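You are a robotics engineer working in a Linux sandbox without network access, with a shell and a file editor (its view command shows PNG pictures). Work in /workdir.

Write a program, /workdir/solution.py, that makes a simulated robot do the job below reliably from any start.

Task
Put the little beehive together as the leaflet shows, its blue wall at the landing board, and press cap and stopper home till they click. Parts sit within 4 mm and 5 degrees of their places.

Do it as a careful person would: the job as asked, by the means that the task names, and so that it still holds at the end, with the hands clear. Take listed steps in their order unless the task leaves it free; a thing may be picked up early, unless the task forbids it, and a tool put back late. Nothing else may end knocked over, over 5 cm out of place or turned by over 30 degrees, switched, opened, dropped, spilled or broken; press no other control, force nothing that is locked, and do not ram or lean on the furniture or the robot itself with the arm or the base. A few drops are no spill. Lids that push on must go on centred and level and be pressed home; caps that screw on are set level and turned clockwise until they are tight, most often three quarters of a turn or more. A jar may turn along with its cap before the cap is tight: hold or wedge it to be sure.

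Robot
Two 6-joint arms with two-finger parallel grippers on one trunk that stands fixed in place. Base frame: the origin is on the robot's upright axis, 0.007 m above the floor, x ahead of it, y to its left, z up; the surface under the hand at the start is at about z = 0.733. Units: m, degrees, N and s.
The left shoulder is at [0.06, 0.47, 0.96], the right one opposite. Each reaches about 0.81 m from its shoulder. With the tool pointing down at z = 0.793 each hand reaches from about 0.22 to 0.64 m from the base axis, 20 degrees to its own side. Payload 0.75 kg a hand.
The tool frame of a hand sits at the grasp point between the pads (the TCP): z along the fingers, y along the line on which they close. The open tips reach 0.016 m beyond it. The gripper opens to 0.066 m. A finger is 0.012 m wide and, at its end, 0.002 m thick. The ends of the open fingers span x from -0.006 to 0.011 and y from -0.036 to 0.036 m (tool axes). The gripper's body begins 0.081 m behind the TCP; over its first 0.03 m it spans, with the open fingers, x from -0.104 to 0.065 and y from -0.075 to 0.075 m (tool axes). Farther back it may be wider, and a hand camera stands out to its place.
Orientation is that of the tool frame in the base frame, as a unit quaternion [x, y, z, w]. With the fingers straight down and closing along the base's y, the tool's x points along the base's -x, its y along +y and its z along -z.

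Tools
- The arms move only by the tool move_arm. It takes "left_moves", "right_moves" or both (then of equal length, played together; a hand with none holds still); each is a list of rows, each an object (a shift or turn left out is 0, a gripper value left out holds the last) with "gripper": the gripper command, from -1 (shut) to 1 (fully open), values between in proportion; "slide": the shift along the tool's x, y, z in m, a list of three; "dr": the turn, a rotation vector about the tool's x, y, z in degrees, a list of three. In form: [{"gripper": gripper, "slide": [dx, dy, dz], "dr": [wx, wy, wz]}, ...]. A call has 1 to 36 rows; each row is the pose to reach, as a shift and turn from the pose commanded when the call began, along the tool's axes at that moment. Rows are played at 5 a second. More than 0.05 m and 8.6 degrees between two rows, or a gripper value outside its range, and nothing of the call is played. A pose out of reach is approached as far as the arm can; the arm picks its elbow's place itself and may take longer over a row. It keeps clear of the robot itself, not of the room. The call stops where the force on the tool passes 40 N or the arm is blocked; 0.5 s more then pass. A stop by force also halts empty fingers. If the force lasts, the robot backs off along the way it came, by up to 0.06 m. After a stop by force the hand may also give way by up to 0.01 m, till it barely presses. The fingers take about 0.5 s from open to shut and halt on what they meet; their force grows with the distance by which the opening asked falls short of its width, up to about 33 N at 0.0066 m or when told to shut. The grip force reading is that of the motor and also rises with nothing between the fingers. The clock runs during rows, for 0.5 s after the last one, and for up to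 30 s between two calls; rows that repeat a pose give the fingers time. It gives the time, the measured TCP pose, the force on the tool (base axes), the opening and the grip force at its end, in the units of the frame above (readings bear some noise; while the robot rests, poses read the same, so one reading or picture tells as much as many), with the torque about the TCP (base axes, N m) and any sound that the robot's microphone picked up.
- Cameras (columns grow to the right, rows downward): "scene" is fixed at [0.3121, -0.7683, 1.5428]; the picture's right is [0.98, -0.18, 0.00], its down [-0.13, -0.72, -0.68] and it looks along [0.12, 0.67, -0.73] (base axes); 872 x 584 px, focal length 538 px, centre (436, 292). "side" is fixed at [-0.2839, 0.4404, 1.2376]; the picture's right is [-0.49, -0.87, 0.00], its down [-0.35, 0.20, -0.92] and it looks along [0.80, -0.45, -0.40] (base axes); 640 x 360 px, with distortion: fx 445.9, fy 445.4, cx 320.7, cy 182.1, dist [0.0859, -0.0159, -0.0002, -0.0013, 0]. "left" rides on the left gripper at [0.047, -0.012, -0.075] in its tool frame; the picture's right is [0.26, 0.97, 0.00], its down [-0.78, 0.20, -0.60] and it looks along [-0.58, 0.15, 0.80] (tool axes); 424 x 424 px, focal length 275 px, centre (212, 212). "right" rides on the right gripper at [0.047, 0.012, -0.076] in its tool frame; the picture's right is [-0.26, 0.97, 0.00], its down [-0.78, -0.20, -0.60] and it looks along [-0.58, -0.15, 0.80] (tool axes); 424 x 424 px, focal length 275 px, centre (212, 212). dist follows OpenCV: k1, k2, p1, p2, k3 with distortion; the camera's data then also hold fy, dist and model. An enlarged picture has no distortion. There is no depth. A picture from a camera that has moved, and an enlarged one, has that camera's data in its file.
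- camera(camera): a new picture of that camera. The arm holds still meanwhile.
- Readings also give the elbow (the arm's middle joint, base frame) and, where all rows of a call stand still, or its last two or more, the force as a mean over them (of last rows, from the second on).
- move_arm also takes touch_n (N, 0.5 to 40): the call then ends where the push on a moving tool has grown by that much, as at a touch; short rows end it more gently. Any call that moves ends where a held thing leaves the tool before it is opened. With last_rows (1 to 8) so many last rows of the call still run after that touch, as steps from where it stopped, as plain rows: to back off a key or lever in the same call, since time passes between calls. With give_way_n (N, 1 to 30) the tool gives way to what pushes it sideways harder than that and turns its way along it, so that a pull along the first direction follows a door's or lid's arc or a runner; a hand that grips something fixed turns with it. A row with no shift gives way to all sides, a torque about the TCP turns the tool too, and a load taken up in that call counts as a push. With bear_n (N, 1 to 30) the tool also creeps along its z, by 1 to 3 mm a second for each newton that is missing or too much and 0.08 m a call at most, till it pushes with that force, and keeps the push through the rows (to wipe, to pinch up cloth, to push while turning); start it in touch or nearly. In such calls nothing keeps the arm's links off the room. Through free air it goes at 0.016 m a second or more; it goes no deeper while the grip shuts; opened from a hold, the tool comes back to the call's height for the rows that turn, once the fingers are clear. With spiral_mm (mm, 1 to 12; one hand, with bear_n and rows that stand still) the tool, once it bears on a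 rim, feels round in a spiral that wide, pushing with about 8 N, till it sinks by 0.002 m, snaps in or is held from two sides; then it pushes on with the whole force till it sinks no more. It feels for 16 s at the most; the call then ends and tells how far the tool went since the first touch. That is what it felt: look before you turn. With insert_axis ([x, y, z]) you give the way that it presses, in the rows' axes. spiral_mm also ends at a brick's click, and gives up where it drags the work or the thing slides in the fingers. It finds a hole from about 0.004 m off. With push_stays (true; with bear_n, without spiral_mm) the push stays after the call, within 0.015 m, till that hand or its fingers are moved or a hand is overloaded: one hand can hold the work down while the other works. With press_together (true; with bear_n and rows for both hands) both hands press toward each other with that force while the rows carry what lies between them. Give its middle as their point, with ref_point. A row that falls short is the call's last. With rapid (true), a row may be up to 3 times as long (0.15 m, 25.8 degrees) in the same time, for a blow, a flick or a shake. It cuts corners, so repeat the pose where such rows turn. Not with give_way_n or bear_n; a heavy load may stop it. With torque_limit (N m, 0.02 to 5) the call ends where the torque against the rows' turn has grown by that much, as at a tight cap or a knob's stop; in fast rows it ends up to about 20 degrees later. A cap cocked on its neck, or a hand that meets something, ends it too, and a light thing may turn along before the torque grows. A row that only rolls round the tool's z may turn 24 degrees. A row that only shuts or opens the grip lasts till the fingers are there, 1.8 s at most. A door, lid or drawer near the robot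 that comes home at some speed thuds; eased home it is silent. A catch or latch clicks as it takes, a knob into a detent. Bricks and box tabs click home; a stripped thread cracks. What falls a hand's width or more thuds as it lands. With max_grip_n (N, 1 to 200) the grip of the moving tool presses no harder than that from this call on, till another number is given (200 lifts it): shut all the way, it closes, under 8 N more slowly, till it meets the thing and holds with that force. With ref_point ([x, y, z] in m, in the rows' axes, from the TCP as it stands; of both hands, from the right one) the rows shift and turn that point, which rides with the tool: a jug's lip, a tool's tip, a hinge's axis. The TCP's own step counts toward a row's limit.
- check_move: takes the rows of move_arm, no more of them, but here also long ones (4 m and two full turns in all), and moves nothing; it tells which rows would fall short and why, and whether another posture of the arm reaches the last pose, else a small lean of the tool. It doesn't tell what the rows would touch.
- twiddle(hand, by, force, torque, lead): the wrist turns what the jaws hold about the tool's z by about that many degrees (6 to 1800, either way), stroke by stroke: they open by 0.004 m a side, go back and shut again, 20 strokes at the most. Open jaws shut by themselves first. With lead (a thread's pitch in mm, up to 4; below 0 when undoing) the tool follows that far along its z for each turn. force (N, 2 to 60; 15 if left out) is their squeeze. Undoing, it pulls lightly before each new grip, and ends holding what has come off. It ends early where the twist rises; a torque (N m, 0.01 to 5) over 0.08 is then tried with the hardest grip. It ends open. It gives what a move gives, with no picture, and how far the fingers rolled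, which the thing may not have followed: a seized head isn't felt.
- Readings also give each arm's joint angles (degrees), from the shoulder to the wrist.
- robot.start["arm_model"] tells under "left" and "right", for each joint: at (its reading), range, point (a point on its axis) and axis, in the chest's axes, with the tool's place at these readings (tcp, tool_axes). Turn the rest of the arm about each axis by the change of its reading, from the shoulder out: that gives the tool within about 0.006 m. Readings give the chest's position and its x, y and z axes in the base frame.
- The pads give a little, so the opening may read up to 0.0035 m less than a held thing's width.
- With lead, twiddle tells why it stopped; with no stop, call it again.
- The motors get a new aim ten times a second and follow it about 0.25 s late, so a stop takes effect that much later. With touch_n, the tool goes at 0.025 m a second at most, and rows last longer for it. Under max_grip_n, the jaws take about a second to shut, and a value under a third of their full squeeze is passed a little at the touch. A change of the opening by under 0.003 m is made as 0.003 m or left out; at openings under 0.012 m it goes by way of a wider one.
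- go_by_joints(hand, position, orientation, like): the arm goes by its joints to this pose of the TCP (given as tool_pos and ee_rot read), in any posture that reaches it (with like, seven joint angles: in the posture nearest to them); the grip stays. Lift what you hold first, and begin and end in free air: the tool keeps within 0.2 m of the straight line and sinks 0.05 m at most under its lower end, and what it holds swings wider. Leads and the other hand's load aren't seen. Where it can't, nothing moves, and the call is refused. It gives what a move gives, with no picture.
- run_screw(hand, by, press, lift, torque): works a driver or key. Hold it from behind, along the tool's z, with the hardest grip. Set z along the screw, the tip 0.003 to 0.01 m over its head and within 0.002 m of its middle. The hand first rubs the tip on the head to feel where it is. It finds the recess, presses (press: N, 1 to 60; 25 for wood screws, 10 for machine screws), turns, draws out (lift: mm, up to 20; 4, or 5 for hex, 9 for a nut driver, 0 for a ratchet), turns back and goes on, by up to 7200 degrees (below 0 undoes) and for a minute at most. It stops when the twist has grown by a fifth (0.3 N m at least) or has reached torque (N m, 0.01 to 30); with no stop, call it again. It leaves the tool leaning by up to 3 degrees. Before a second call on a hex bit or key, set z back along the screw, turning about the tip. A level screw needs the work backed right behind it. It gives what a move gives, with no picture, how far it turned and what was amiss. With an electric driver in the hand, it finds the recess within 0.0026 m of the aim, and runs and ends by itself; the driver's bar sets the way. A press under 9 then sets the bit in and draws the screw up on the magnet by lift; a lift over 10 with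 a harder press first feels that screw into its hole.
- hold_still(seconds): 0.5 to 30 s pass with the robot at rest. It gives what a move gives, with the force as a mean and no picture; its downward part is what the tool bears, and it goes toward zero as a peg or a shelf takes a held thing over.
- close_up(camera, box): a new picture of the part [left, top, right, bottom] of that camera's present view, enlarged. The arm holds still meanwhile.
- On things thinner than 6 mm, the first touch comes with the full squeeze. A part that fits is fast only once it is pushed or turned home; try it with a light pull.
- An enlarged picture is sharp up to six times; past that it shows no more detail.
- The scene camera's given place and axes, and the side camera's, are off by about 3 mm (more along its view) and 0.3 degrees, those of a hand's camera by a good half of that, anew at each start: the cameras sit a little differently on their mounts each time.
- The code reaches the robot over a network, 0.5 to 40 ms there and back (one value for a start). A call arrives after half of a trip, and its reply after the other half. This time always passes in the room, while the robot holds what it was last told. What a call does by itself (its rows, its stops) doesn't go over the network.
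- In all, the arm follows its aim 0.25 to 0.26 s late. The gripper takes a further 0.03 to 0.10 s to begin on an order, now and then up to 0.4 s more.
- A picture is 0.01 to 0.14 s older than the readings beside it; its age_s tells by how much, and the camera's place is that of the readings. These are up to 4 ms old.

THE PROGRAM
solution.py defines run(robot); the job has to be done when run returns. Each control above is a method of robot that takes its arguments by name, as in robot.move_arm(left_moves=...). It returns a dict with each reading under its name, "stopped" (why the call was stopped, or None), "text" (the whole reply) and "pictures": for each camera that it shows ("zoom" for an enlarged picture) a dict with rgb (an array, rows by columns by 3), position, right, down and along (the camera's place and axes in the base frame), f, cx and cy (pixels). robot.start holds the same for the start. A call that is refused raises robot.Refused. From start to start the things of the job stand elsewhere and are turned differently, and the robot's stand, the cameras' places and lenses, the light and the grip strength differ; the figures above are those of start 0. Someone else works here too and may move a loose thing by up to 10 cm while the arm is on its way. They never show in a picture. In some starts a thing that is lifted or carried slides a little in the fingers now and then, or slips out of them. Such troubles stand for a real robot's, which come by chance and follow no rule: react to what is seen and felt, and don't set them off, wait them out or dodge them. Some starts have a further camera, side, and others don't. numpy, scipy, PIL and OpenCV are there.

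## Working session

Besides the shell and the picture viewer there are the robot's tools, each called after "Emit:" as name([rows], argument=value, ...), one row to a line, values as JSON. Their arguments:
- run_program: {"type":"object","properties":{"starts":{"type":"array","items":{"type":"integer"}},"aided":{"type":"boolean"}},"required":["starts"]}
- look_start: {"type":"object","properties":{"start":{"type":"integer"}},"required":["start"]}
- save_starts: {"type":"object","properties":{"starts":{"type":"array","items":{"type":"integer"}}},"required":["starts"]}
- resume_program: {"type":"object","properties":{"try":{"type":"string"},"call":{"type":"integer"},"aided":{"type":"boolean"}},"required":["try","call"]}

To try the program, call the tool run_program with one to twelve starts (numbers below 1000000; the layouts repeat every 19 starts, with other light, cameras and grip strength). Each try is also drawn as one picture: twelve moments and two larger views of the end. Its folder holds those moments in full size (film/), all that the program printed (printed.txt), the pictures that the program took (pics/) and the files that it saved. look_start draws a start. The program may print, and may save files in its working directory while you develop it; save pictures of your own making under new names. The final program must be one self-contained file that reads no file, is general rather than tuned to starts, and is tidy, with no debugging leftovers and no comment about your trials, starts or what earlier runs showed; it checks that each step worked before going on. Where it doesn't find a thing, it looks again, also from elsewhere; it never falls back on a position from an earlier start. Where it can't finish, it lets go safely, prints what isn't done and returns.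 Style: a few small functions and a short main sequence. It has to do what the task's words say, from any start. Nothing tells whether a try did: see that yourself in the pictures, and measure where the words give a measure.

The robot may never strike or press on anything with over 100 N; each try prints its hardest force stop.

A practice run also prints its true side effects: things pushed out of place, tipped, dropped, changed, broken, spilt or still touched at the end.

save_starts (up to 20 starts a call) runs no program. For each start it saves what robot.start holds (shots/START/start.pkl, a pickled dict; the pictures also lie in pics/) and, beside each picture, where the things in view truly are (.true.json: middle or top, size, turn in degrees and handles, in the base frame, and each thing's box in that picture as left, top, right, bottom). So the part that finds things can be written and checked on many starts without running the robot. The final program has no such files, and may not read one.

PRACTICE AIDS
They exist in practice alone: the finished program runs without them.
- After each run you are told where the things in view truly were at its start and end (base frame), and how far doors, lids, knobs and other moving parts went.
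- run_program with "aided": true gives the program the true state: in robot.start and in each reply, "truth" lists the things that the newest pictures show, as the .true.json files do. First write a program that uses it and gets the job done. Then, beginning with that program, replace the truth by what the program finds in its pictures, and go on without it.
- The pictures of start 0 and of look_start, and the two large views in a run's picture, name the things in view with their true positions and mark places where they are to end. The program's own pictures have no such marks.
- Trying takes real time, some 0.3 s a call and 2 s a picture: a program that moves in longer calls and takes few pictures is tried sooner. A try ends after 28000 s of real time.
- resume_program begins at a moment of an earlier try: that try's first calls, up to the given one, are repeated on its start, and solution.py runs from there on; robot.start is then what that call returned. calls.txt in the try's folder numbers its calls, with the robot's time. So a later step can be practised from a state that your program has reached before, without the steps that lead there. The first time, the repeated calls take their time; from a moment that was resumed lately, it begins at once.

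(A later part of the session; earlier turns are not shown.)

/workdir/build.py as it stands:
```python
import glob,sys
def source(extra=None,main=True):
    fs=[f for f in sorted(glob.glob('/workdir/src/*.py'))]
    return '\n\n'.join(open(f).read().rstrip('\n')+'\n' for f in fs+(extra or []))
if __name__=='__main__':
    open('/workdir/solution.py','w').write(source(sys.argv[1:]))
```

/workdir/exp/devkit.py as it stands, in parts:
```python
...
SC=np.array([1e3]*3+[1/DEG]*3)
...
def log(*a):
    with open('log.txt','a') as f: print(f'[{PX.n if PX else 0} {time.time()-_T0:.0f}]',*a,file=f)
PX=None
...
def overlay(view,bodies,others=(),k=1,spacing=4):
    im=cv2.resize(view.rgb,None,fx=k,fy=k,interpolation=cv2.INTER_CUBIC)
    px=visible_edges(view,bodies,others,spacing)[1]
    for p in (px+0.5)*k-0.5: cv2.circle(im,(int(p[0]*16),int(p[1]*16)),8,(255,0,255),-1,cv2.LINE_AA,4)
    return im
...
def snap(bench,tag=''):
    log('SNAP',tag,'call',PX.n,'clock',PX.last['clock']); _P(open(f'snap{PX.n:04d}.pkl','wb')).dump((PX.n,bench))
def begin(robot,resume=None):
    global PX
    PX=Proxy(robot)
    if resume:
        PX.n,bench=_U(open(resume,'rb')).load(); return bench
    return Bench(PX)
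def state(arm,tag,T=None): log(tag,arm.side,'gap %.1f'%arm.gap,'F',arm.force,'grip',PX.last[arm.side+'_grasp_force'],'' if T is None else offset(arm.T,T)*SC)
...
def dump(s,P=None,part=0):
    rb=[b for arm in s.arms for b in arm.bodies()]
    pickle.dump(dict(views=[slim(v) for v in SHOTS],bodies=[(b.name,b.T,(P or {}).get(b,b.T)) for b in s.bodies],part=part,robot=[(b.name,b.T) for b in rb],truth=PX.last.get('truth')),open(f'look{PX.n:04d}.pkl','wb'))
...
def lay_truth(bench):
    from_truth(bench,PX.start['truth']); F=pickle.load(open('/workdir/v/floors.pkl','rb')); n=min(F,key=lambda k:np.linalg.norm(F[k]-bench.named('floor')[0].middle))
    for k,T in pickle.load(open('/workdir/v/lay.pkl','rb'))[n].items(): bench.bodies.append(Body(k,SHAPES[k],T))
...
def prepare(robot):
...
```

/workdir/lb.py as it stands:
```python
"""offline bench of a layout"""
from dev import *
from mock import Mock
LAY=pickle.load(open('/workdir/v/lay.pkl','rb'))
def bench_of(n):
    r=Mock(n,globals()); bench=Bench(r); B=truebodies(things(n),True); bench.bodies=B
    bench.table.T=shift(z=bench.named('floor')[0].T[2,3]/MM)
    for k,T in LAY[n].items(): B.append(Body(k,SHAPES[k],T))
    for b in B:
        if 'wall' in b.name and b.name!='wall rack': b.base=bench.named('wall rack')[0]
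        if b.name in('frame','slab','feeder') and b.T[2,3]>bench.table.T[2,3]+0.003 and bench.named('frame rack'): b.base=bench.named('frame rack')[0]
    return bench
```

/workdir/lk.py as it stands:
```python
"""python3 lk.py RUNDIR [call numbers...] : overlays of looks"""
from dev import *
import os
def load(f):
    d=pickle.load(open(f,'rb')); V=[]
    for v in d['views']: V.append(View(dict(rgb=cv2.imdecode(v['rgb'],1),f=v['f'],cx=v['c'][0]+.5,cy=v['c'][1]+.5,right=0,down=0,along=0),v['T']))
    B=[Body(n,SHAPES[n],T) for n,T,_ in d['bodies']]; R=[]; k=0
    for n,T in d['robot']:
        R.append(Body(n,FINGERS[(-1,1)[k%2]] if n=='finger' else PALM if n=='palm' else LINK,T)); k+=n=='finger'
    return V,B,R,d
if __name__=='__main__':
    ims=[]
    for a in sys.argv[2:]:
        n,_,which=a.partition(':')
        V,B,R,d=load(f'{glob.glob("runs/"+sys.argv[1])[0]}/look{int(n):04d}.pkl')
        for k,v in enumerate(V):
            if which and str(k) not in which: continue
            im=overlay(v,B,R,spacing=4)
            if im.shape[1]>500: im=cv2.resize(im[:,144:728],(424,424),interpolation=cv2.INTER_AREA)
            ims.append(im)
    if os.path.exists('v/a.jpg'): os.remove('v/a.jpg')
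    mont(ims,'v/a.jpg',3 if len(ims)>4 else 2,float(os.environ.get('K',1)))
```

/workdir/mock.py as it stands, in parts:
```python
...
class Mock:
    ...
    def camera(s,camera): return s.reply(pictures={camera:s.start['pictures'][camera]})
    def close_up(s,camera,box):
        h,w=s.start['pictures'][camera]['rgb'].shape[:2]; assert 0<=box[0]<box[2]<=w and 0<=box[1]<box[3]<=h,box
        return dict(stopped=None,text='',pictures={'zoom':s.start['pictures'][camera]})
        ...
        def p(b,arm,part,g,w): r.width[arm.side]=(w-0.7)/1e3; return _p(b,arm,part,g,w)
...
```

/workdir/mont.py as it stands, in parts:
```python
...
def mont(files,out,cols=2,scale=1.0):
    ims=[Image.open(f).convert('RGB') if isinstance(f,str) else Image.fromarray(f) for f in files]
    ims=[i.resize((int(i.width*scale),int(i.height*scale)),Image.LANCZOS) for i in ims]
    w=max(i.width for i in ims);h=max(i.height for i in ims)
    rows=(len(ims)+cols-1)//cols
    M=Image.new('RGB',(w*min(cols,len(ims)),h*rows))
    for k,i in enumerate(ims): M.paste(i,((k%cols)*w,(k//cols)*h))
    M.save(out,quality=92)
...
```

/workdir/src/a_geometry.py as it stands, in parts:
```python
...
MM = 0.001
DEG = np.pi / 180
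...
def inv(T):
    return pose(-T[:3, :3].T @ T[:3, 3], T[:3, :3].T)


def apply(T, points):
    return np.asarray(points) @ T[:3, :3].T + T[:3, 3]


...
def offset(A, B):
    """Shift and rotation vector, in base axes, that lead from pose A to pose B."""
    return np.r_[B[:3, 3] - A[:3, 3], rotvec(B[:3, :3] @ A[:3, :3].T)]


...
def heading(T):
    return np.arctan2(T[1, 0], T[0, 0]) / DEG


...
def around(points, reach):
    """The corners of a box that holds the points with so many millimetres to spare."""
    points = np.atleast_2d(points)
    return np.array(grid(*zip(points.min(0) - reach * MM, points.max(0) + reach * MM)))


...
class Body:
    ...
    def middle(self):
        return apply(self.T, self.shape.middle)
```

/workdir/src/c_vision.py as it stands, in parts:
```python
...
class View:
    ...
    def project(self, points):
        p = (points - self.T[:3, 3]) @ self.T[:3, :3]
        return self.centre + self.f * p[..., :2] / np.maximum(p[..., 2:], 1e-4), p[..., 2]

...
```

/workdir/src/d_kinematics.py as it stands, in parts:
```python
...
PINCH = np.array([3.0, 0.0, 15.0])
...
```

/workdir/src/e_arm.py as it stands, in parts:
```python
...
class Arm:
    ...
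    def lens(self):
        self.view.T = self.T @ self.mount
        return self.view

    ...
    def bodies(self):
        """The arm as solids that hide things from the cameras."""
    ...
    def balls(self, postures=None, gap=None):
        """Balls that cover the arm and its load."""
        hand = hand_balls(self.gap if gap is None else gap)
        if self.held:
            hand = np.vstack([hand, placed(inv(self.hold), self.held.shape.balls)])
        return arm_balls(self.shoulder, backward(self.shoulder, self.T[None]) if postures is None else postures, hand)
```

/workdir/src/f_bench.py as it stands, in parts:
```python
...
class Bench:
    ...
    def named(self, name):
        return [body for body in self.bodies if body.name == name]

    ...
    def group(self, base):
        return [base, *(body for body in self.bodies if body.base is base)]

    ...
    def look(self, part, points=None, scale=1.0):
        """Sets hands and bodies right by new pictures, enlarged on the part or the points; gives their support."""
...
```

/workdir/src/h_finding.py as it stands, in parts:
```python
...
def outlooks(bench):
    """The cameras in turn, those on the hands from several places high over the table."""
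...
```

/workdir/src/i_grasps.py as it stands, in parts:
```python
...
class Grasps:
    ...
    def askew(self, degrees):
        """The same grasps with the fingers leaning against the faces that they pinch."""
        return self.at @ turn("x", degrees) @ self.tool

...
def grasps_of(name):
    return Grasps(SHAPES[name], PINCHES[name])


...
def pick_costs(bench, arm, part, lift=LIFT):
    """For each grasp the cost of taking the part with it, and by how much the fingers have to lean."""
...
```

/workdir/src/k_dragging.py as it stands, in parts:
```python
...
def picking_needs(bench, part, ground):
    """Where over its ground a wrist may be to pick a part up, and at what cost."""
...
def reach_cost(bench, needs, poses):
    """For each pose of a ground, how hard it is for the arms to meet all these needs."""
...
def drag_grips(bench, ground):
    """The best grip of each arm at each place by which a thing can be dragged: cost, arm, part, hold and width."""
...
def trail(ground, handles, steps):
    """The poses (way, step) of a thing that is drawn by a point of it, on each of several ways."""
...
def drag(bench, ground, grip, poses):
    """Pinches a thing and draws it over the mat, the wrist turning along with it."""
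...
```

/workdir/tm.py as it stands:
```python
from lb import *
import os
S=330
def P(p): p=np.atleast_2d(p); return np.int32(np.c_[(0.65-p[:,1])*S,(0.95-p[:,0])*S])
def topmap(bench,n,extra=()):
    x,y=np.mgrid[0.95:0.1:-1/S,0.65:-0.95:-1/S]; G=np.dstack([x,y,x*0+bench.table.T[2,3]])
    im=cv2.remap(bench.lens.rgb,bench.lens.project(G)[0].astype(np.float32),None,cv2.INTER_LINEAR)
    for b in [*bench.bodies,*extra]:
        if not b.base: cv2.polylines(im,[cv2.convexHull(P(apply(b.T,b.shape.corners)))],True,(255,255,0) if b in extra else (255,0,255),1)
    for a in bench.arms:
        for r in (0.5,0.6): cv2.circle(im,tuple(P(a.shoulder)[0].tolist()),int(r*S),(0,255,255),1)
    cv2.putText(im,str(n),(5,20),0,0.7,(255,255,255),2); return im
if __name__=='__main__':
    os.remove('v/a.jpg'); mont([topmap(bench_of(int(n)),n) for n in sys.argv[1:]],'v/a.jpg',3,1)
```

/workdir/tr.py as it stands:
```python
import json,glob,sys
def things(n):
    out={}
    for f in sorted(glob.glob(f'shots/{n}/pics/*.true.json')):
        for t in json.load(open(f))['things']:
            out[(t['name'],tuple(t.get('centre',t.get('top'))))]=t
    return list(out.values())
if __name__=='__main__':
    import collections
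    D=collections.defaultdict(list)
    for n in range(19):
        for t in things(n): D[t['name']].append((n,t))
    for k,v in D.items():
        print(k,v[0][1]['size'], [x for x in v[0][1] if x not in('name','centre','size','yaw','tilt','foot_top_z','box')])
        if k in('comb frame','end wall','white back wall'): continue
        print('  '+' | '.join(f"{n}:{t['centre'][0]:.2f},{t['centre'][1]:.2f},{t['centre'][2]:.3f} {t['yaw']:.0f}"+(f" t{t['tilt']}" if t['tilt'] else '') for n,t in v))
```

View /workdir/v/a.jpg

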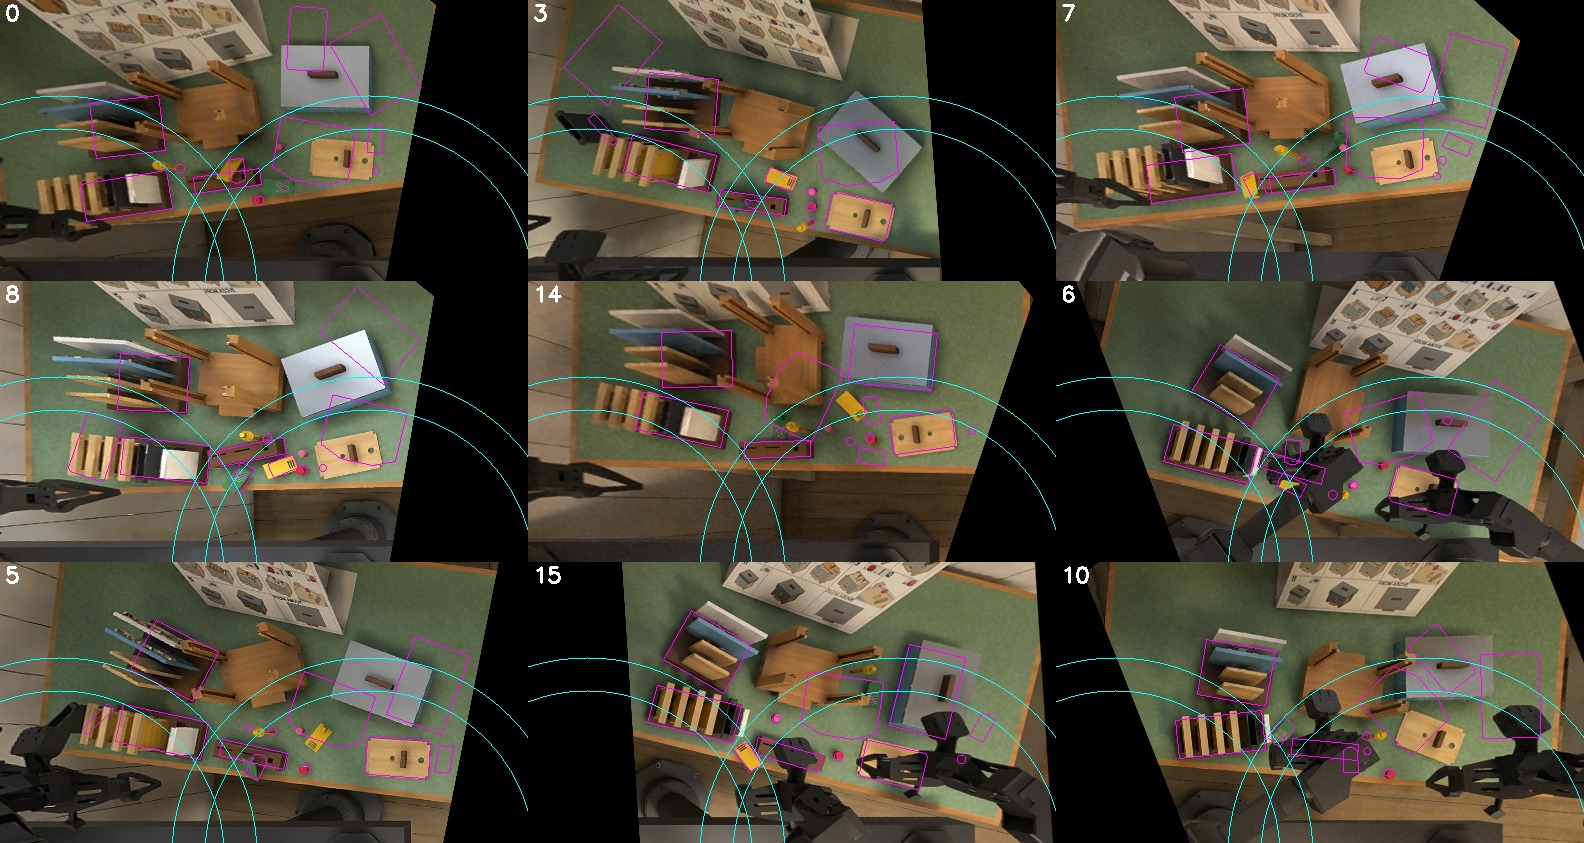

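```bash
cd /workdir && cat zo.py; ./lg '017*' | grep -n "PINCH" | head -12; ls runs/017_start9/ | head -30; ls runs/017_start9/film | head -20
```

```text
"""python3 zo.py RUN radius_mm call:view ... : crops about the looked-at part"""
from lk import *
ims=[]
for a in sys.argv[3:]:
    n,k=a.split(':')
    V,B,R,d=load(glob.glob(f'runs/{sys.argv[1]}*/look{int(n):04d}.pkl')[0]); b=B[d['part']]
    for j in k:
        v=V[int(j)]; px=v.project(b.middle)[0]; r=v.f*float(sys.argv[2])*MM/v.project(b.middle)[1]; K=200/r
        im=overlay(v,B,R,k=K,spacing=2); c=(px*K).astype(int)+400
        ims.append(cv2.copyMakeBorder(im,400,400,400,400,0)[c[1]-200:c[1]+200,c[0]-200:c[0]+200])
os.remove('v/a.jpg'); mont(ims,'v/a.jpg',3,1)
10:[18 21] PINCH right white wall at [70. -0. 95.] z [-0.7 0.1 -0.7] y [0. 1. 0.2] 10 q [28.1 59.7 44.6 36.6 41. 112.4]
17:[34 42] PINCH left white wall at [78. 0. 60.] z [-0.9 0. 0.5] y [0. 1. 0.] 10 q [-39.6 22.3 90.3 -57.3 68.8 -76.]
23:[49 61] PINCH right white wall at [0. 0. 95.] z [0.3 0. -1.] y [0. -1. 0.] 10 q [95.2 52.8 61.4 -81. 100.1 -117.5]
40:[92 107] PINCH right blue wall at [35. 0. 95.] z [-0.7 0.1 -0.7] y [0. -1. -0.1] 10 q [33.4 61. 40.8 33.8 43. -57.2]
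58:[132 142] PINCH right end wall at [0. 0. 90.] z [-0.7 0.1 -0.7] y [0. -1. -0.1] 10 q [39. 62.7 38.3 29.5 40.9 -49.9]
76:[170 175] PINCH right end wall at [0. 0. 90.] z [-0.7 0. -0.7] y [0. -1. -0.] 10 q [41.4 57.6 48.4 34.5 38.2 -50.3]
102:[231 225] PINCH right yellow slide at [0. -5.5 68.] z [0. -1. -0.3] y [-1. 0. -0.1] 44 q [41.3 31.4 105.8 0.9 41. -20.6]
109:[246 239] PINCH left yellow slide at [-15. -1.5 27.] z [1. 0. 0.] y [0. 1. 0.] 3 q [-64.2 -3.6 99.8 24.2 34.1 72.7]
115:[262 257] PINCH right yellow slide at [0. -12.5 72.] z [0. 0.3 -1.] y [-1. 0. 0.] 15 q [51.9 21.5 59.7 35.2 67.6 23.6]
132:[298 289] PINCH right green slide at [0. -5.5 68.] z [-0. -0.9 -0.5] y [1. 0. -0.] 44 q [9.5 27.6 116.7 17.3 47.9 38.3]
139:[313 305] PINCH left green slide at [15. -1.5 27.] z [-1. 0. -0.3] y [0. 1. 0.] 3 q [-78.4 28.9 70. 25.7 46.5 64.4]
145:[330 327] PINCH right green slide at [-0. -5.5 68.] z [-0. -0.3 -1.] y [1. 0. -0.] 44 q [54.9 24.5 56.1 -1.1 50.1 45.5]
calls.txt
film
film.png
follow.pkl
log.txt
look0003.pkl
look0006.pkl
look0008.pkl
look0010.pkl
look0013.pkl
look0015.pkl
look0017.pkl
look0022.pkl
look0025.pkl
look0032.pkl
look0040.pkl
look0043.pkl
look0055.pkl
look0058.pkl
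look0072.pkl
look0076.pkl
look0086.pkl
look0092.pkl
look0097.pkl
look0100.pkl
look0108.pkl
look0112.pkl
look0116.pkl
look0126.pkl
look0132.pkl
00_0s.png
01_42s.png
02_72s.png
03_120s.png
04_151s.png
05_209s.png
06_261s.png
07_360s.png
08_445s.png
09_618s.png
10_723s.png
11_802s.png
```

```bash
cd /workdir && ls runs/017_start9/ | grep -E "look01[6-9]"; python3 lk.py '017*' $(ls runs/017_start9/ | grep -E "look01[78]" | sed 's/look0*//; s/.pkl//' | tail -1)
```

```text
look0164.pkl
look0170.pkl
look0174.pkl
look0177.pkl
look0183.pkl
look0187.pkl
look0191.pkl
look0199.pkl
```

View /workdir/v/a.jpg

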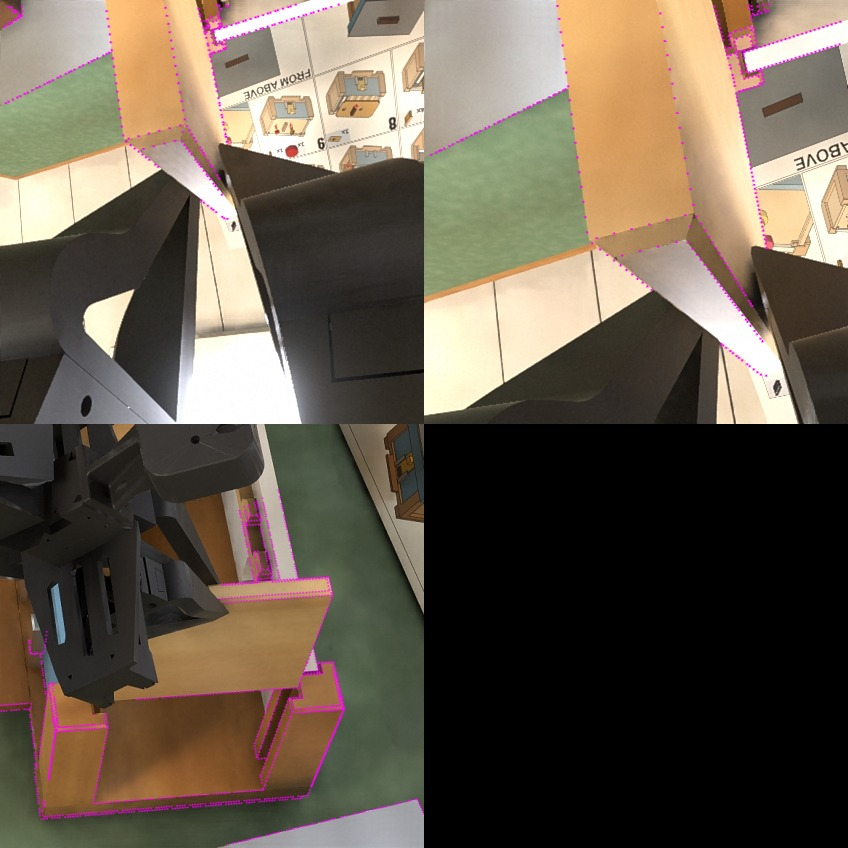

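```bash
cd /workdir && python3 - <<'E'
from lk import *
V,B,R,d=load('runs/017_start9/look0183.pkl')
ims=[np.clip(v.rgb*1.5,0,255).astype(np.uint8) for v in V]
print(len(ims))
os.remove('v/a.jpg'); mont(ims[-1:],'v/a.jpg',1,1)
E
```

```text
3
```

View /workdir/v/a.jpg

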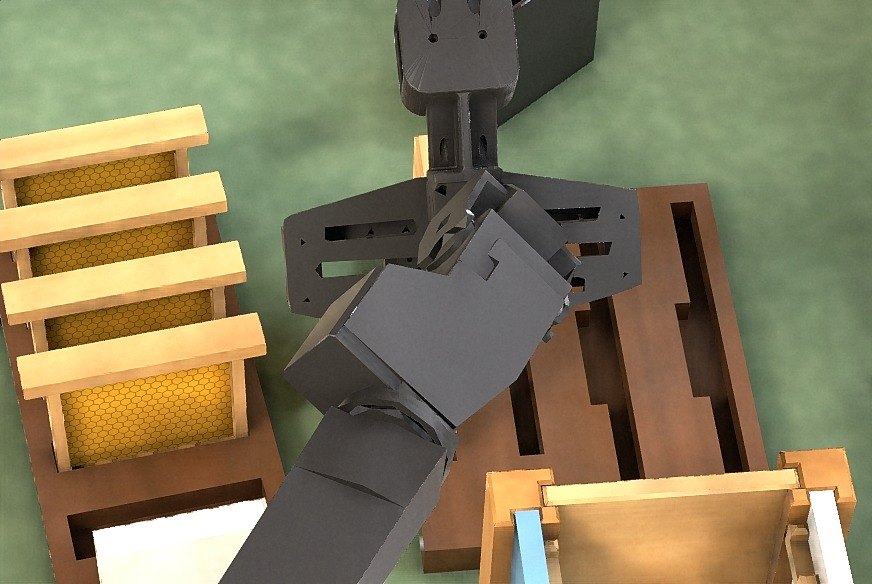

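```bash
cd /workdir && cat > t6.py <<'E'
from tm import *
np.set_printoptions(precision=0)
for n in map(int,sys.argv[1:]):
    bench=bench_of(n); wr=bench.named('wall rack')[0]; fl=bench.named('floor')[0]
    bench.bodies.remove(fl)
    g=drag_grips(bench,wr)
    needs=[picking_needs(bench,b,wr) for b in bench.group(wr)[1:]]
    print(n,wr.middle[:2]*1e3,'%.0f'%heading(wr.T),[(b.name[:3],int(reach_cost(bench,[nd],wr.T[None])[0])) for b,nd in zip(bench.group(wr)[1:],needs)],[(round(c),a.side[0],p.name[:3],*np.int32(apply(inv(wr.T)@p.T@h,PINCH*MM)[:2]*1e3).tolist()) for c,a,p,h,w in g])
E
./par t6.py
```

```text
0 [565. 264.] -83 [('blu', 0), ('whi', 0), ('end', 0), ('end', 0)] [(2, 'l', 'end', 42, -87), (2, 'l', 'whi', -77, 50), (2, 'l', 'blu', -77, 0), (2, 'l', 'end', -41, -45), (3, 'l', 'end', -41, -87)]
1 [551. 505.] -70 [('blu', 0), ('whi', 0), ('end', 0), ('end', 0)] [(1, 'l', 'end', -41, -87), (1, 'l', 'end', 42, -87), (2, 'l', 'end', -41, -45), (2, 'l', 'blu', -77, 0), (2, 'l', 'whi', -77, 49), (10, 'l', 'end', 42, -45)]
2 [614. -24.] -88 [('blu', 10), ('whi', 49), ('end', 2), ('end', 0)] [(1, 'r', 'end', 41, -88), (2, 'l', 'end', -42, -88), (4, 'r', 'end', 42, -46), (7, 'l', 'end', -41, -46)]
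3 [636. 184.] -95 [('blu', 9), ('whi', 47), ('end', 1), ('end', 0)] []
4 [537. 202.] -78 [('blu', 0), ('whi', 0), ('end', 0), ('end', 0)] [(2, 'l', 'end', -41, -46), (2, 'l', 'whi', -78, 50), (2, 'l', 'blu', -77, 0), (11, 'l', 'end', 42, -88), (14, 'l', 'end', -41, -88)]
5 [650. 121.] -118 [('blu', 7), ('whi', 37), ('end', 6), ('end', 4)] [(5, 'l', 'end', -41, -88)]
6 [633. 105.] -121 [('blu', 4), ('whi', 6), ('end', 4), ('end', 2)] [(5, 'l', 'end', -42, -87)]
7 [585. 175.] -82 [('blu', 0), ('whi', 2), ('end', 0), ('end', 0)] [(2, 'l', 'blu', -78, 0), (2, 'l', 'whi', -78, 49)]
8 [640. 185.] -93 [('blu', 7), ('whi', 25), ('end', 1), ('end', 0)] [(1, 'l', 'end', -41, -88), (3, 'l', 'end', -41, -46)]
9 [603.  29.] -109 [('blu', 3), ('whi', 5), ('end', 0), ('end', 0)] [(1, 'r', 'end', 41, -87), (2, 'l', 'end', -42, -87), (2, 'r', 'blu', 78, 0), (2, 'r', 'end', 41, -45), (6, 'r', 'whi', 77, 50)]
10 [613. 104.] -100 [('blu', 11), ('whi', 47), ('end', 2), ('end', 0)] [(1, 'l', 'end', -41, -88), (4, 'l', 'end', -42, -45), (4, 'r', 'end', 42, -88)]
11 [750. 131.] -123 [('blu', 53), ('whi', 59), ('end', 55), ('end', 50)] []
12 [614. 176.] -74 [('blu', 0), ('whi', 2), ('end', 0), ('end', 0)] [(2, 'l', 'blu', -78, 0), (2, 'l', 'whi', -77, 49)]
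13 [544. 236.] -84 [('blu', 0), ('whi', 0), ('end', 0), ('end', 0)] [(2, 'l', 'end', -41, -46), (2, 'l', 'end', 42, -88), (2, 'l', 'whi', -77, 49), (2, 'l', 'blu', -77, 0), (4, 'l', 'end', -41, -88)]
14 [713. 138.] -89 [('blu', 52), ('whi', 66), ('end', 16), ('end', 3)] []
15 [676. 107.] -120 [('blu', 8), ('whi', 39), ('end', 33), ('end', 4)] []
16 [622. 168.] -86 [('blu', 2), ('whi', 11), ('end', 0), ('end', 0)] [(3, 'l', 'blu', -77, 0)]
17 [565. 250.] -106 [('blu', 1), ('whi', 5), ('end', 0), ('end', 0)] [(1, 'l', 'end', -42, -88), (2, 'l', 'end', -42, -45), (3, 'l', 'end', 41, -88), (4, 'l', 'blu', -78, 0), (16, 'l', 'end', 41, -45)]
18 [607. 260.] -70 [('blu', 0), ('whi', 0), ('end', 0), ('end', 0)] [(2, 'l', 'end', -41, -45), (2, 'l', 'whi', -77, 49), (2, 'l', 'blu', -77, 0), (14, 'l', 'end', -41, -88)]
```

```bash
cd /workdir && cat > exp/rk.py <<'E'
def run(robot):
    bench=prepare(robot)
    wr=bench.named('wall rack')[0]; arm=bench.arms[0]
    wall=min(bench.named('end wall'),key=lambda b:b.T[0,3])
    _lg=let_go
    def lg(b,a,p):
        state(a,'end of pull'); b.look(wr,around(wr.middle+[0,0,0.04],90),scale=6); _lg(b,a,p)
    globals()['let_go']=lg
    g=grasps_of('end wall')
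    for deg,ang,n in ((22,85,5),(30,90,7)):
        globals()['leans']=lambda p:[(deg,0),(-deg,0)]
        c,lean=pick_costs(bench,arm,wall,lift=0); c[g.at[:,2,3]<0.08]=np.inf; k=c.argmin(); log('cost',c[k],lean[k])
        hold=g.askew(lean[k])[k]
        poses=trail(wr,apply(wall.T@hold,PINCH*MM)[None],np.full((1,n),15*MM*np.exp(1j*ang*DEG)))[0]
        T0=wr.T; log('plan',offset(T0,poses[-1])*SC)
        try: drag(bench,wr,(arm,wall,hold,10+deg/5),poses)
        except Trouble as e: log('TROUBLE',e); break
        log('got',offset(T0,wr.T)*SC); snap(bench)
E
python3 build.py exp/devkit.py exp/rk.py && python3 mock.py 14 | tail -22
```

```text
[28 1] settle left 0 calls miss 0.28 [ 0.9 -0.1 -1.8 -0.   0.   0. ]
[29 1] settle left 0 calls miss 0.17 [ 0.1  0.2 -0.   0.  -0.   0. ]
[32 1]    dragged, short [ 0.1 13.3 -0. ] gap 13.7
[32 1] end of pull left gap 13.7 F [-0.3  0.6 -0.5] grip 0.1 
[36 1] look wall rack 0.50/200 moved [0. 0. 0. 0. 0. 0.] 4 views all 0.50 cpu 0.0
[42 1] look wall rack 0.50/200 moved [0. 0. 0. 0. 0. 0.] 4 views all 0.50 cpu 0.0
[42 1] got [-11.9  60.3   0.    0.    0.  -19.8]
[42 1] SNAP  call 42 clock 43.999999999999986
[42 1] cost 0.10670229697863909 30.0
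[42 1] plan [-17.8  60.5   0.    0.    0.  -30.8]
[42 1] PINCH left end wall at [20.  0. 90.] z [ 0.   0.5 -0.9] y [0.  0.9 0.5] 16.0 q [-26.2  42.1  71.1   6.1  37.2  78.8]
[47 1] look end wall 0.50/200 moved [0. 0. 0. 0. 0. 0.] 4 views all 0.50 cpu 0.0
[52 1] look end wall 0.50/200 moved [0. 0. 0. 0. 0. 0.] 4 views all 0.50 cpu 0.0
[52 1] settle left 0 calls miss 0.37 [ 0.7 -0.5 -1.9  0.   0.  -0. ]
[53 1] settle left 0 calls miss 0.06 [-0.1 -0.1 -0.   0.  -0.  -0. ]
[56 1]    dragged, short [-0.2 12.9 -0. ] gap 15.3
[56 1] end of pull left gap 15.3 F [-0.3  0.6 -0.5] grip 0.1 
[60 1] look wall rack 0.50/200 moved [0. 0. 0. 0. 0. 0.] 4 views all 0.50 cpu 0.0
[66 1] look wall rack 0.50/200 moved [0. 0. 0. 0. 0. 0.] 4 views all 0.50 cpu 0.0
[66 2] got [-18.   73.4   0.    0.    0.  -30.8]
[66 2] SNAP  call 66 clock 55.19999999999998
```

Emit:
run_program(starts=[14,15], aided=true)

```text
start 14: the program ran to its end; ended at 72 s after 70 calls; force stops 0; side effects: none; picture: runs/021_start14/film.png
truly, at the start (base frame, m): hive floor middle [0.691, -0.15, 0.81], turned 179.0 degrees; blue front wall middle [0.732, 0.138, 0.801], turned -89.0 degrees; white back wall middle [0.782, 0.139, 0.801], turned -89.0 degrees; end wall middle [0.686, 0.138, 0.801], turned -89.0 degrees; end wall middle [0.644, 0.137, 0.801], turned -89.0 degrees; yellow entrance slide middle [0.575, -0.33, 0.745], turned 131.0 degrees; green vent slide middle [0.509, -0.107, 0.751], turned -100.0 degrees; comb frame middle [0.55, 0.292, 0.791], turned -102.0 degrees; comb frame middle [0.542, 0.249, 0.791], turned -102.0 degrees; comb frame middle [0.533, 0.206, 0.791], turned -102.0 degrees; comb frame middle [0.524, 0.163, 0.791], turned -102.0 degrees; black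 feeder middle [0.515, 0.117, 0.791], turned -102.0 degrees; sugar slab middle [0.506, 0.072, 0.786], turned -102.0 degrees; crown board middle [0.492, -0.545, 0.754], turned 98.0 degrees; queen cage middle [0.498, -0.199, 0.777], turned 1.0 degrees; hive roof middle [0.718, -0.456, 0.776], turned -96.0 degrees
truly, at the end (base frame, m): hive floor middle [0.691, -0.15, 0.81], turned 179.0 degrees; blue front wall middle [0.728, 0.186, 0.801], turned -117.0 degrees; white back wall middle [0.772, 0.163, 0.801], turned -117.0 degrees; end wall middle [0.688, 0.207, 0.801], turned -117.0 degrees; end wall middle [0.65, 0.226, 0.801], turned -117.0 degrees; yellow entrance slide middle [0.575, -0.33, 0.745], turned 131.0 degrees; green vent slide middle [0.509, -0.107, 0.751], turned -100.0 degrees; comb frame middle [0.549, 0.293, 0.791], turned -102.0 degrees; comb frame middle [0.539, 0.251, 0.791], turned -101.0 degrees; comb frame middle [0.53, 0.207, 0.791], turned -102.0 degrees; comb frame middle [0.522, 0.164, 0.791], turned -102.0 degrees; black feeder middle [0.512, 0.118, 0.791], turned -102.0 degrees; sugar slab middle [0.503, 0.073, 0.786], turned -102.0 degrees; crown board middle [0.492, -0.545, 0.754], turned 98.0 degrees; queen cage middle [0.498, -0.199, 0.777], turned 1.0 degrees; hive roof middle [0.718, -0.456, 0.776], turned -96.0 degrees

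start 15: the program ran to its end; ended at 72 s after 67 calls; force stops 0; side effects: none; picture: runs/021_start15/film.png
truly, at the start (base frame, m): hive floor middle [0.597, -0.163, 0.815], turned -105.0 degrees; blue front wall middle [0.693, 0.097, 0.806], turned -120.0 degrees; white back wall middle [0.736, 0.072, 0.806], turned -120.0 degrees; end wall middle [0.653, 0.12, 0.806], turned -120.0 degrees; end wall middle [0.616, 0.14, 0.806], turned -120.0 degrees; yellow entrance slide middle [0.357, -0.018, 0.75], turned -57.0 degrees; green vent slide middle [0.544, -0.397, 0.75], turned 89.0 degrees; comb frame middle [0.514, 0.255, 0.796], turned -104.0 degrees; comb frame middle [0.503, 0.212, 0.796], turned -104.0 degrees; comb frame middle [0.493, 0.169, 0.796], turned -104.0 degrees; comb frame middle [0.482, 0.127, 0.796], turned -104.0 degrees; black feeder middle [0.471, 0.081, 0.796], turned -104.0 degrees; sugar slab middle [0.46, 0.036, 0.791], turned -104.0 degrees; crown board middle [0.335, -0.457, 0.759], turned -103.0 degrees; queen cage middle [0.612, -0.338, 0.782], turned -74.0 degrees; hive roof middle [0.557, -0.56, 0.781], turned -14.0 degrees
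truly, at the end (base frame, m): hive floor middle [0.597, -0.163, 0.815], turned -105.0 degrees; blue front wall middle [0.703, 0.201, 0.806], turned -124.0 degrees; white back wall middle [0.739, 0.177, 0.806], turned -124.0 degrees; end wall middle [0.654, 0.235, 0.805], turned -124.0 degrees; end wall middle [0.619, 0.259, 0.805], turned -124.0 degrees; yellow entrance slide middle [0.357, -0.018, 0.75], turned -57.0 degrees; green vent slide middle [0.544, -0.397, 0.75], turned 89.0 degrees; comb frame middle [0.512, 0.256, 0.796], turned -104.0 degrees; comb frame middle [0.501, 0.213, 0.796], turned -104.0 degrees; comb frame middle [0.491, 0.17, 0.796], turned -104.0 degrees; comb frame middle [0.48, 0.127, 0.796], turned -104.0 degrees; black feeder middle [0.469, 0.082, 0.796], turned -104.0 degrees; sugar slab middle [0.459, 0.037, 0.791], turned -104.0 degrees; crown board middle [0.335, -0.457, 0.759], turned -103.0 degrees; queen cage middle [0.612, -0.338, 0.782], turned -74.0 degrees; hive roof middle [0.557, -0.56, 0.781], turned -14.0 degrees
```

```bash
cd /workdir; ./lg 021_start14 | tail -22; ./lg 021_start15 | tail -22
```

```text
[23 24] look end wall 0.42/682 moved [0.5 0. 0.1 0.1 0.1 0.1] left [-0.5 1.3 0.4 0.2 0.2 0.1] right [0.6 0.5 0.1 0.1 -0.2 -0.1] 5 views all 0.40 cpu 0.8
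[28 27] look end wall 0.42/683 moved [-0. -0. -0. 0. -0. -0.] right [0. 0.6 0.3 -0. 0. -0.] 4 views all 0.41 cpu 0.6
[28 27] settle left 0 calls miss 0.22 [1.2 -0.9 -0.2 0.1 -0.6 0.]
[31 29] settle left 2 calls miss 3.03 [1.3 -0.5 4.4 0.2 0.1 0.1]
[34 34] dragged, short [-13.2 -23.6 -0.] gap 11.1
[34 34] end of pull left gap 11.1 F [8.3 -2.6 3.9] grip 32.9 
[38 36] look wall rack 0.32/244 moved [8.5 -4.1 0.8 0. 0. 3.1] left [-0. 0.5 0.2 -0. 0.1 -0.1] 4 views all 0.34 cpu 1.0
[44 42] look wall rack 0.31/352 moved [-0.9 1.2 -0.7 0. 0. 0.3] 4 views all 0.36 cpu 1.1
[44 42] got [-17. 20.1 0.2 0. 0. -16.3]
[44 42] SNAP call 44 clock 52.4
[44 42] cost 0.09717676076167954 30.0
[44 42] plan [-7.1 51.2 0. 0. 0. -32.7]
[44 42] PINCH left end wall at [40. 0. 90.] z [0. 0.5 -0.9] y [0. 0.9 0.5] 16.0 q [-33.5 47.3 61. 13.1 43.7 64.6]
[49 47] look end wall 0.35/477 moved [-2.8 0.8 -0.4 -1.9 -6.9 -0.2] 4 views all 0.41 cpu 0.7
[54 49] look end wall 0.33/401 moved [0.3 0.1 0.1 -0.1 -0.1 -0.] 4 views all 0.40 cpu 0.6
[54 49] settle left 0 calls miss 0.31 [0.5 -0.3 -1.7 -0. -0.2 -0.1]
[57 52] settle left 2 calls miss 3.46 [1.7 0.3 -4.9 -0.1 0.4 0.3]
[60 60] dragged, short [-19.8 -26.4 0.] gap 13.5
[60 60] end of pull left gap 13.5 F [11.2 -3.7 -1.8] grip 33.2 
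[64 63] look wall rack 0.04/149 moved [-8.4 7.3 0.4 0. 0. 1.3] 4 views all 0.20 cpu 1.1
[70 69] look wall rack 0.08/221 moved [8. -4.9 0.3 0. 0. -0.3] 4 views all 0.21 cpu 1.3
[70 69] TROUBLE the wall rack is not where it was
[23 24] look end wall 0.46/599 moved [0.3 0.1 0.3 -0.1 -0. 0.3] left [0.2 0.6 -0. 0.3 0.2 0.] right [-0.5 -0.2 1. 0.3 0.1 -0.1] 5 views all 0.40 cpu 0.7
[28 26] look end wall 0.47/616 moved [-0.1 -0. 0. 0. -0. 0.] 4 views all 0.43 cpu 0.5
[28 26] settle left 0 calls miss 0.33 [0.8 1. -1.9 0.3 -0.4 0.1]
[29 27] settle left 0 calls miss 0.78 [-1.1 0.2 0.1 0. 0.1 -0.2]
[32 33] dragged, short [-17.5 -26.3 0.] gap 11.2
[32 33] end of pull left gap 11.2 F [-7.2 1.3 -0.8] grip 32.6 
[36 35] look wall rack 0.26/212 moved [20.3 -7.6 -0.6 0. 0. 6.2] right [-0.6 -0.7 0.1 0. 0. -0.1] 4 views all 0.30 cpu 1.0
[42 41] look wall rack 0.44/275 moved [0.9 -0.1 0.5 0. 0. 0.2] 4 views all 0.28 cpu 1.0
[42 41] got [-8.6 17.2 -0.2 0. 0. -12.6]
[42 41] SNAP call 42 clock 49.5
[42 41] cost 0.09561454060776703 30.0
[42 41] plan [-12.5 100.7 0. 0. 0. -7.8]
[42 41] PINCH left end wall at [-40. 0. 90.] z [0. 0.5 -0.9] y [0. -0.9 -0.5] 16.0 q [-20.6 46.5 61.7 -15.6 44.7 -59.5]
[46 46] look end wall 0.13/388 moved [-0.7 2.2 -0.5 -2.8 -1.5 -0.4] left [-0.5 -0.7 0. 0.1 0. 0.1] 3 views all 0.31 cpu 0.3
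[50 47] look end wall 0.11/383 moved [-0.2 -0.5 -0.3 0.3 -0.2 0.1] 3 views all 0.30 cpu 0.3
[51 48] settle left 1 calls miss 0.34 [-0.3 -1.4 -1.9 0.2 0.4 -0.3]
[54 49] settle left 2 calls miss 2.30 [2.1 -0.6 2.5 -0.1 -0.7 -0.6]
[57 57] dragged, short [-6.7 -4.7 -0.] gap 12.8
[57 57] end of pull left gap 12.8 F [4. -1.1 4.4] grip 33.6 
[61 59] look wall rack 0.03/224 moved [2.4 1.2 -0.8 0. 0. 0.7] 4 views all 0.18 cpu 0.9
[67 65] look wall rack 0.05/281 moved [5.5 -6.7 1. 0. 0. 0.6] 4 views all 0.20 cpu 1.0
[67 65] TROUBLE the wall rack is not where it was
```

```bash
cd /workdir; python3 - <<'E'
from lk import *
ims=[]
for f in ('021_start14/look0064','021_start15/look0061','021_start15/look0067'):
    V,B,R,d=load(f'runs/{f}.pkl'); ims.append(overlay(V[-1],B,R,spacing=4))
os.remove('v/a.jpg'); mont(ims,'v/a.jpg',3,0.62)
E
```

```text
(no output)
```

View /workdir/v/a.jpg

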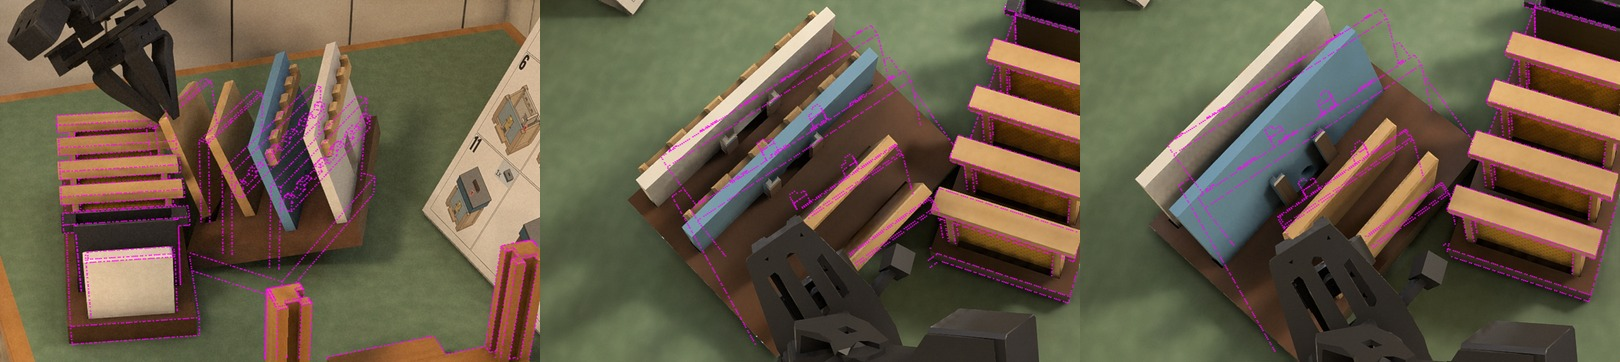

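```bash
cd /workdir && df -h . | tail -1 && du -sh runs && cat > exp/col2.py <<'E'
def run(robot):
    bench=begin(robot); lay_truth(bench); D=[]
    enc=lambda p:{**p,'rgb':cv2.imencode('.png',np.asarray(p['rgb']))[1]}
    for owner in outlooks(bench):
        r=robot.camera(camera=owner.side); p=r['pictures'][owner.side]; h,w=p['rgb'].shape[:2]; n=4 if owner is bench else 3; tiles=[]
        pts=np.vstack([around(apply(b.T,b.shape.corners),30) for b in bench.bodies]+[apply(b.T,b.shape.balls[:,:3]) for b in bench.bodies]); px=owner.lens.project(pts)[0]
        for i in range(n):
            for j in range(n):
                bw,bh=-(-w//n),-(-h//n); l,t=min(j*bw,w-bw),min(i*bh,h-bh)
                if not ((px>[l-15,t-15])&(px<[l+bw+15,t+bh+15])).all(1).any(): continue
                z=robot.close_up(camera=owner.side,box=[l,t,l+bw,t+bh])['pictures']['zoom']
                tiles.append({**z,'rgb':cv2.imencode('.jpg',np.asarray(z['rgb']),[cv2.IMWRITE_JPEG_QUALITY,95])[1]})
        D.append(dict(side=owner.side,reading={k:v for k,v in PX.last.items() if k!='pictures'},pic=enc(p),tiles=tiles))
    st={k:v for k,v in robot.start.items() if k!='pictures'}; st['pictures']={k:enc(p) for k,p in robot.start['pictures'].items()}
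    pickle.dump((st,D),open('data.pkl','wb'))
E
python3 build.py exp/devkit.py exp/col2.py && python3 mock.py 14 2>&1 | tail -3; ls -la /tmp/mock14
```

```text
/dev/vda        252G  3.6G   78G   5% /
1.5G	runs
    G['run'](r); print(open('log.txt').read()[-3000:])
                       ~~~~^^^^^^^^^^^
FileNotFoundError: [Errno 2] No such file or directory: 'log.txt'
total 8388
drwxr-xr-x  2 agent agent    4096 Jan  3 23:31 .
drwxrwxrwt 11 root  root     4096 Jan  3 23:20 ..
-rw-r--r--  1 agent agent 8562841 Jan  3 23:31 data.pkl
-rw-r--r--  1 agent agent   16333 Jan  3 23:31 follow.pkl
```

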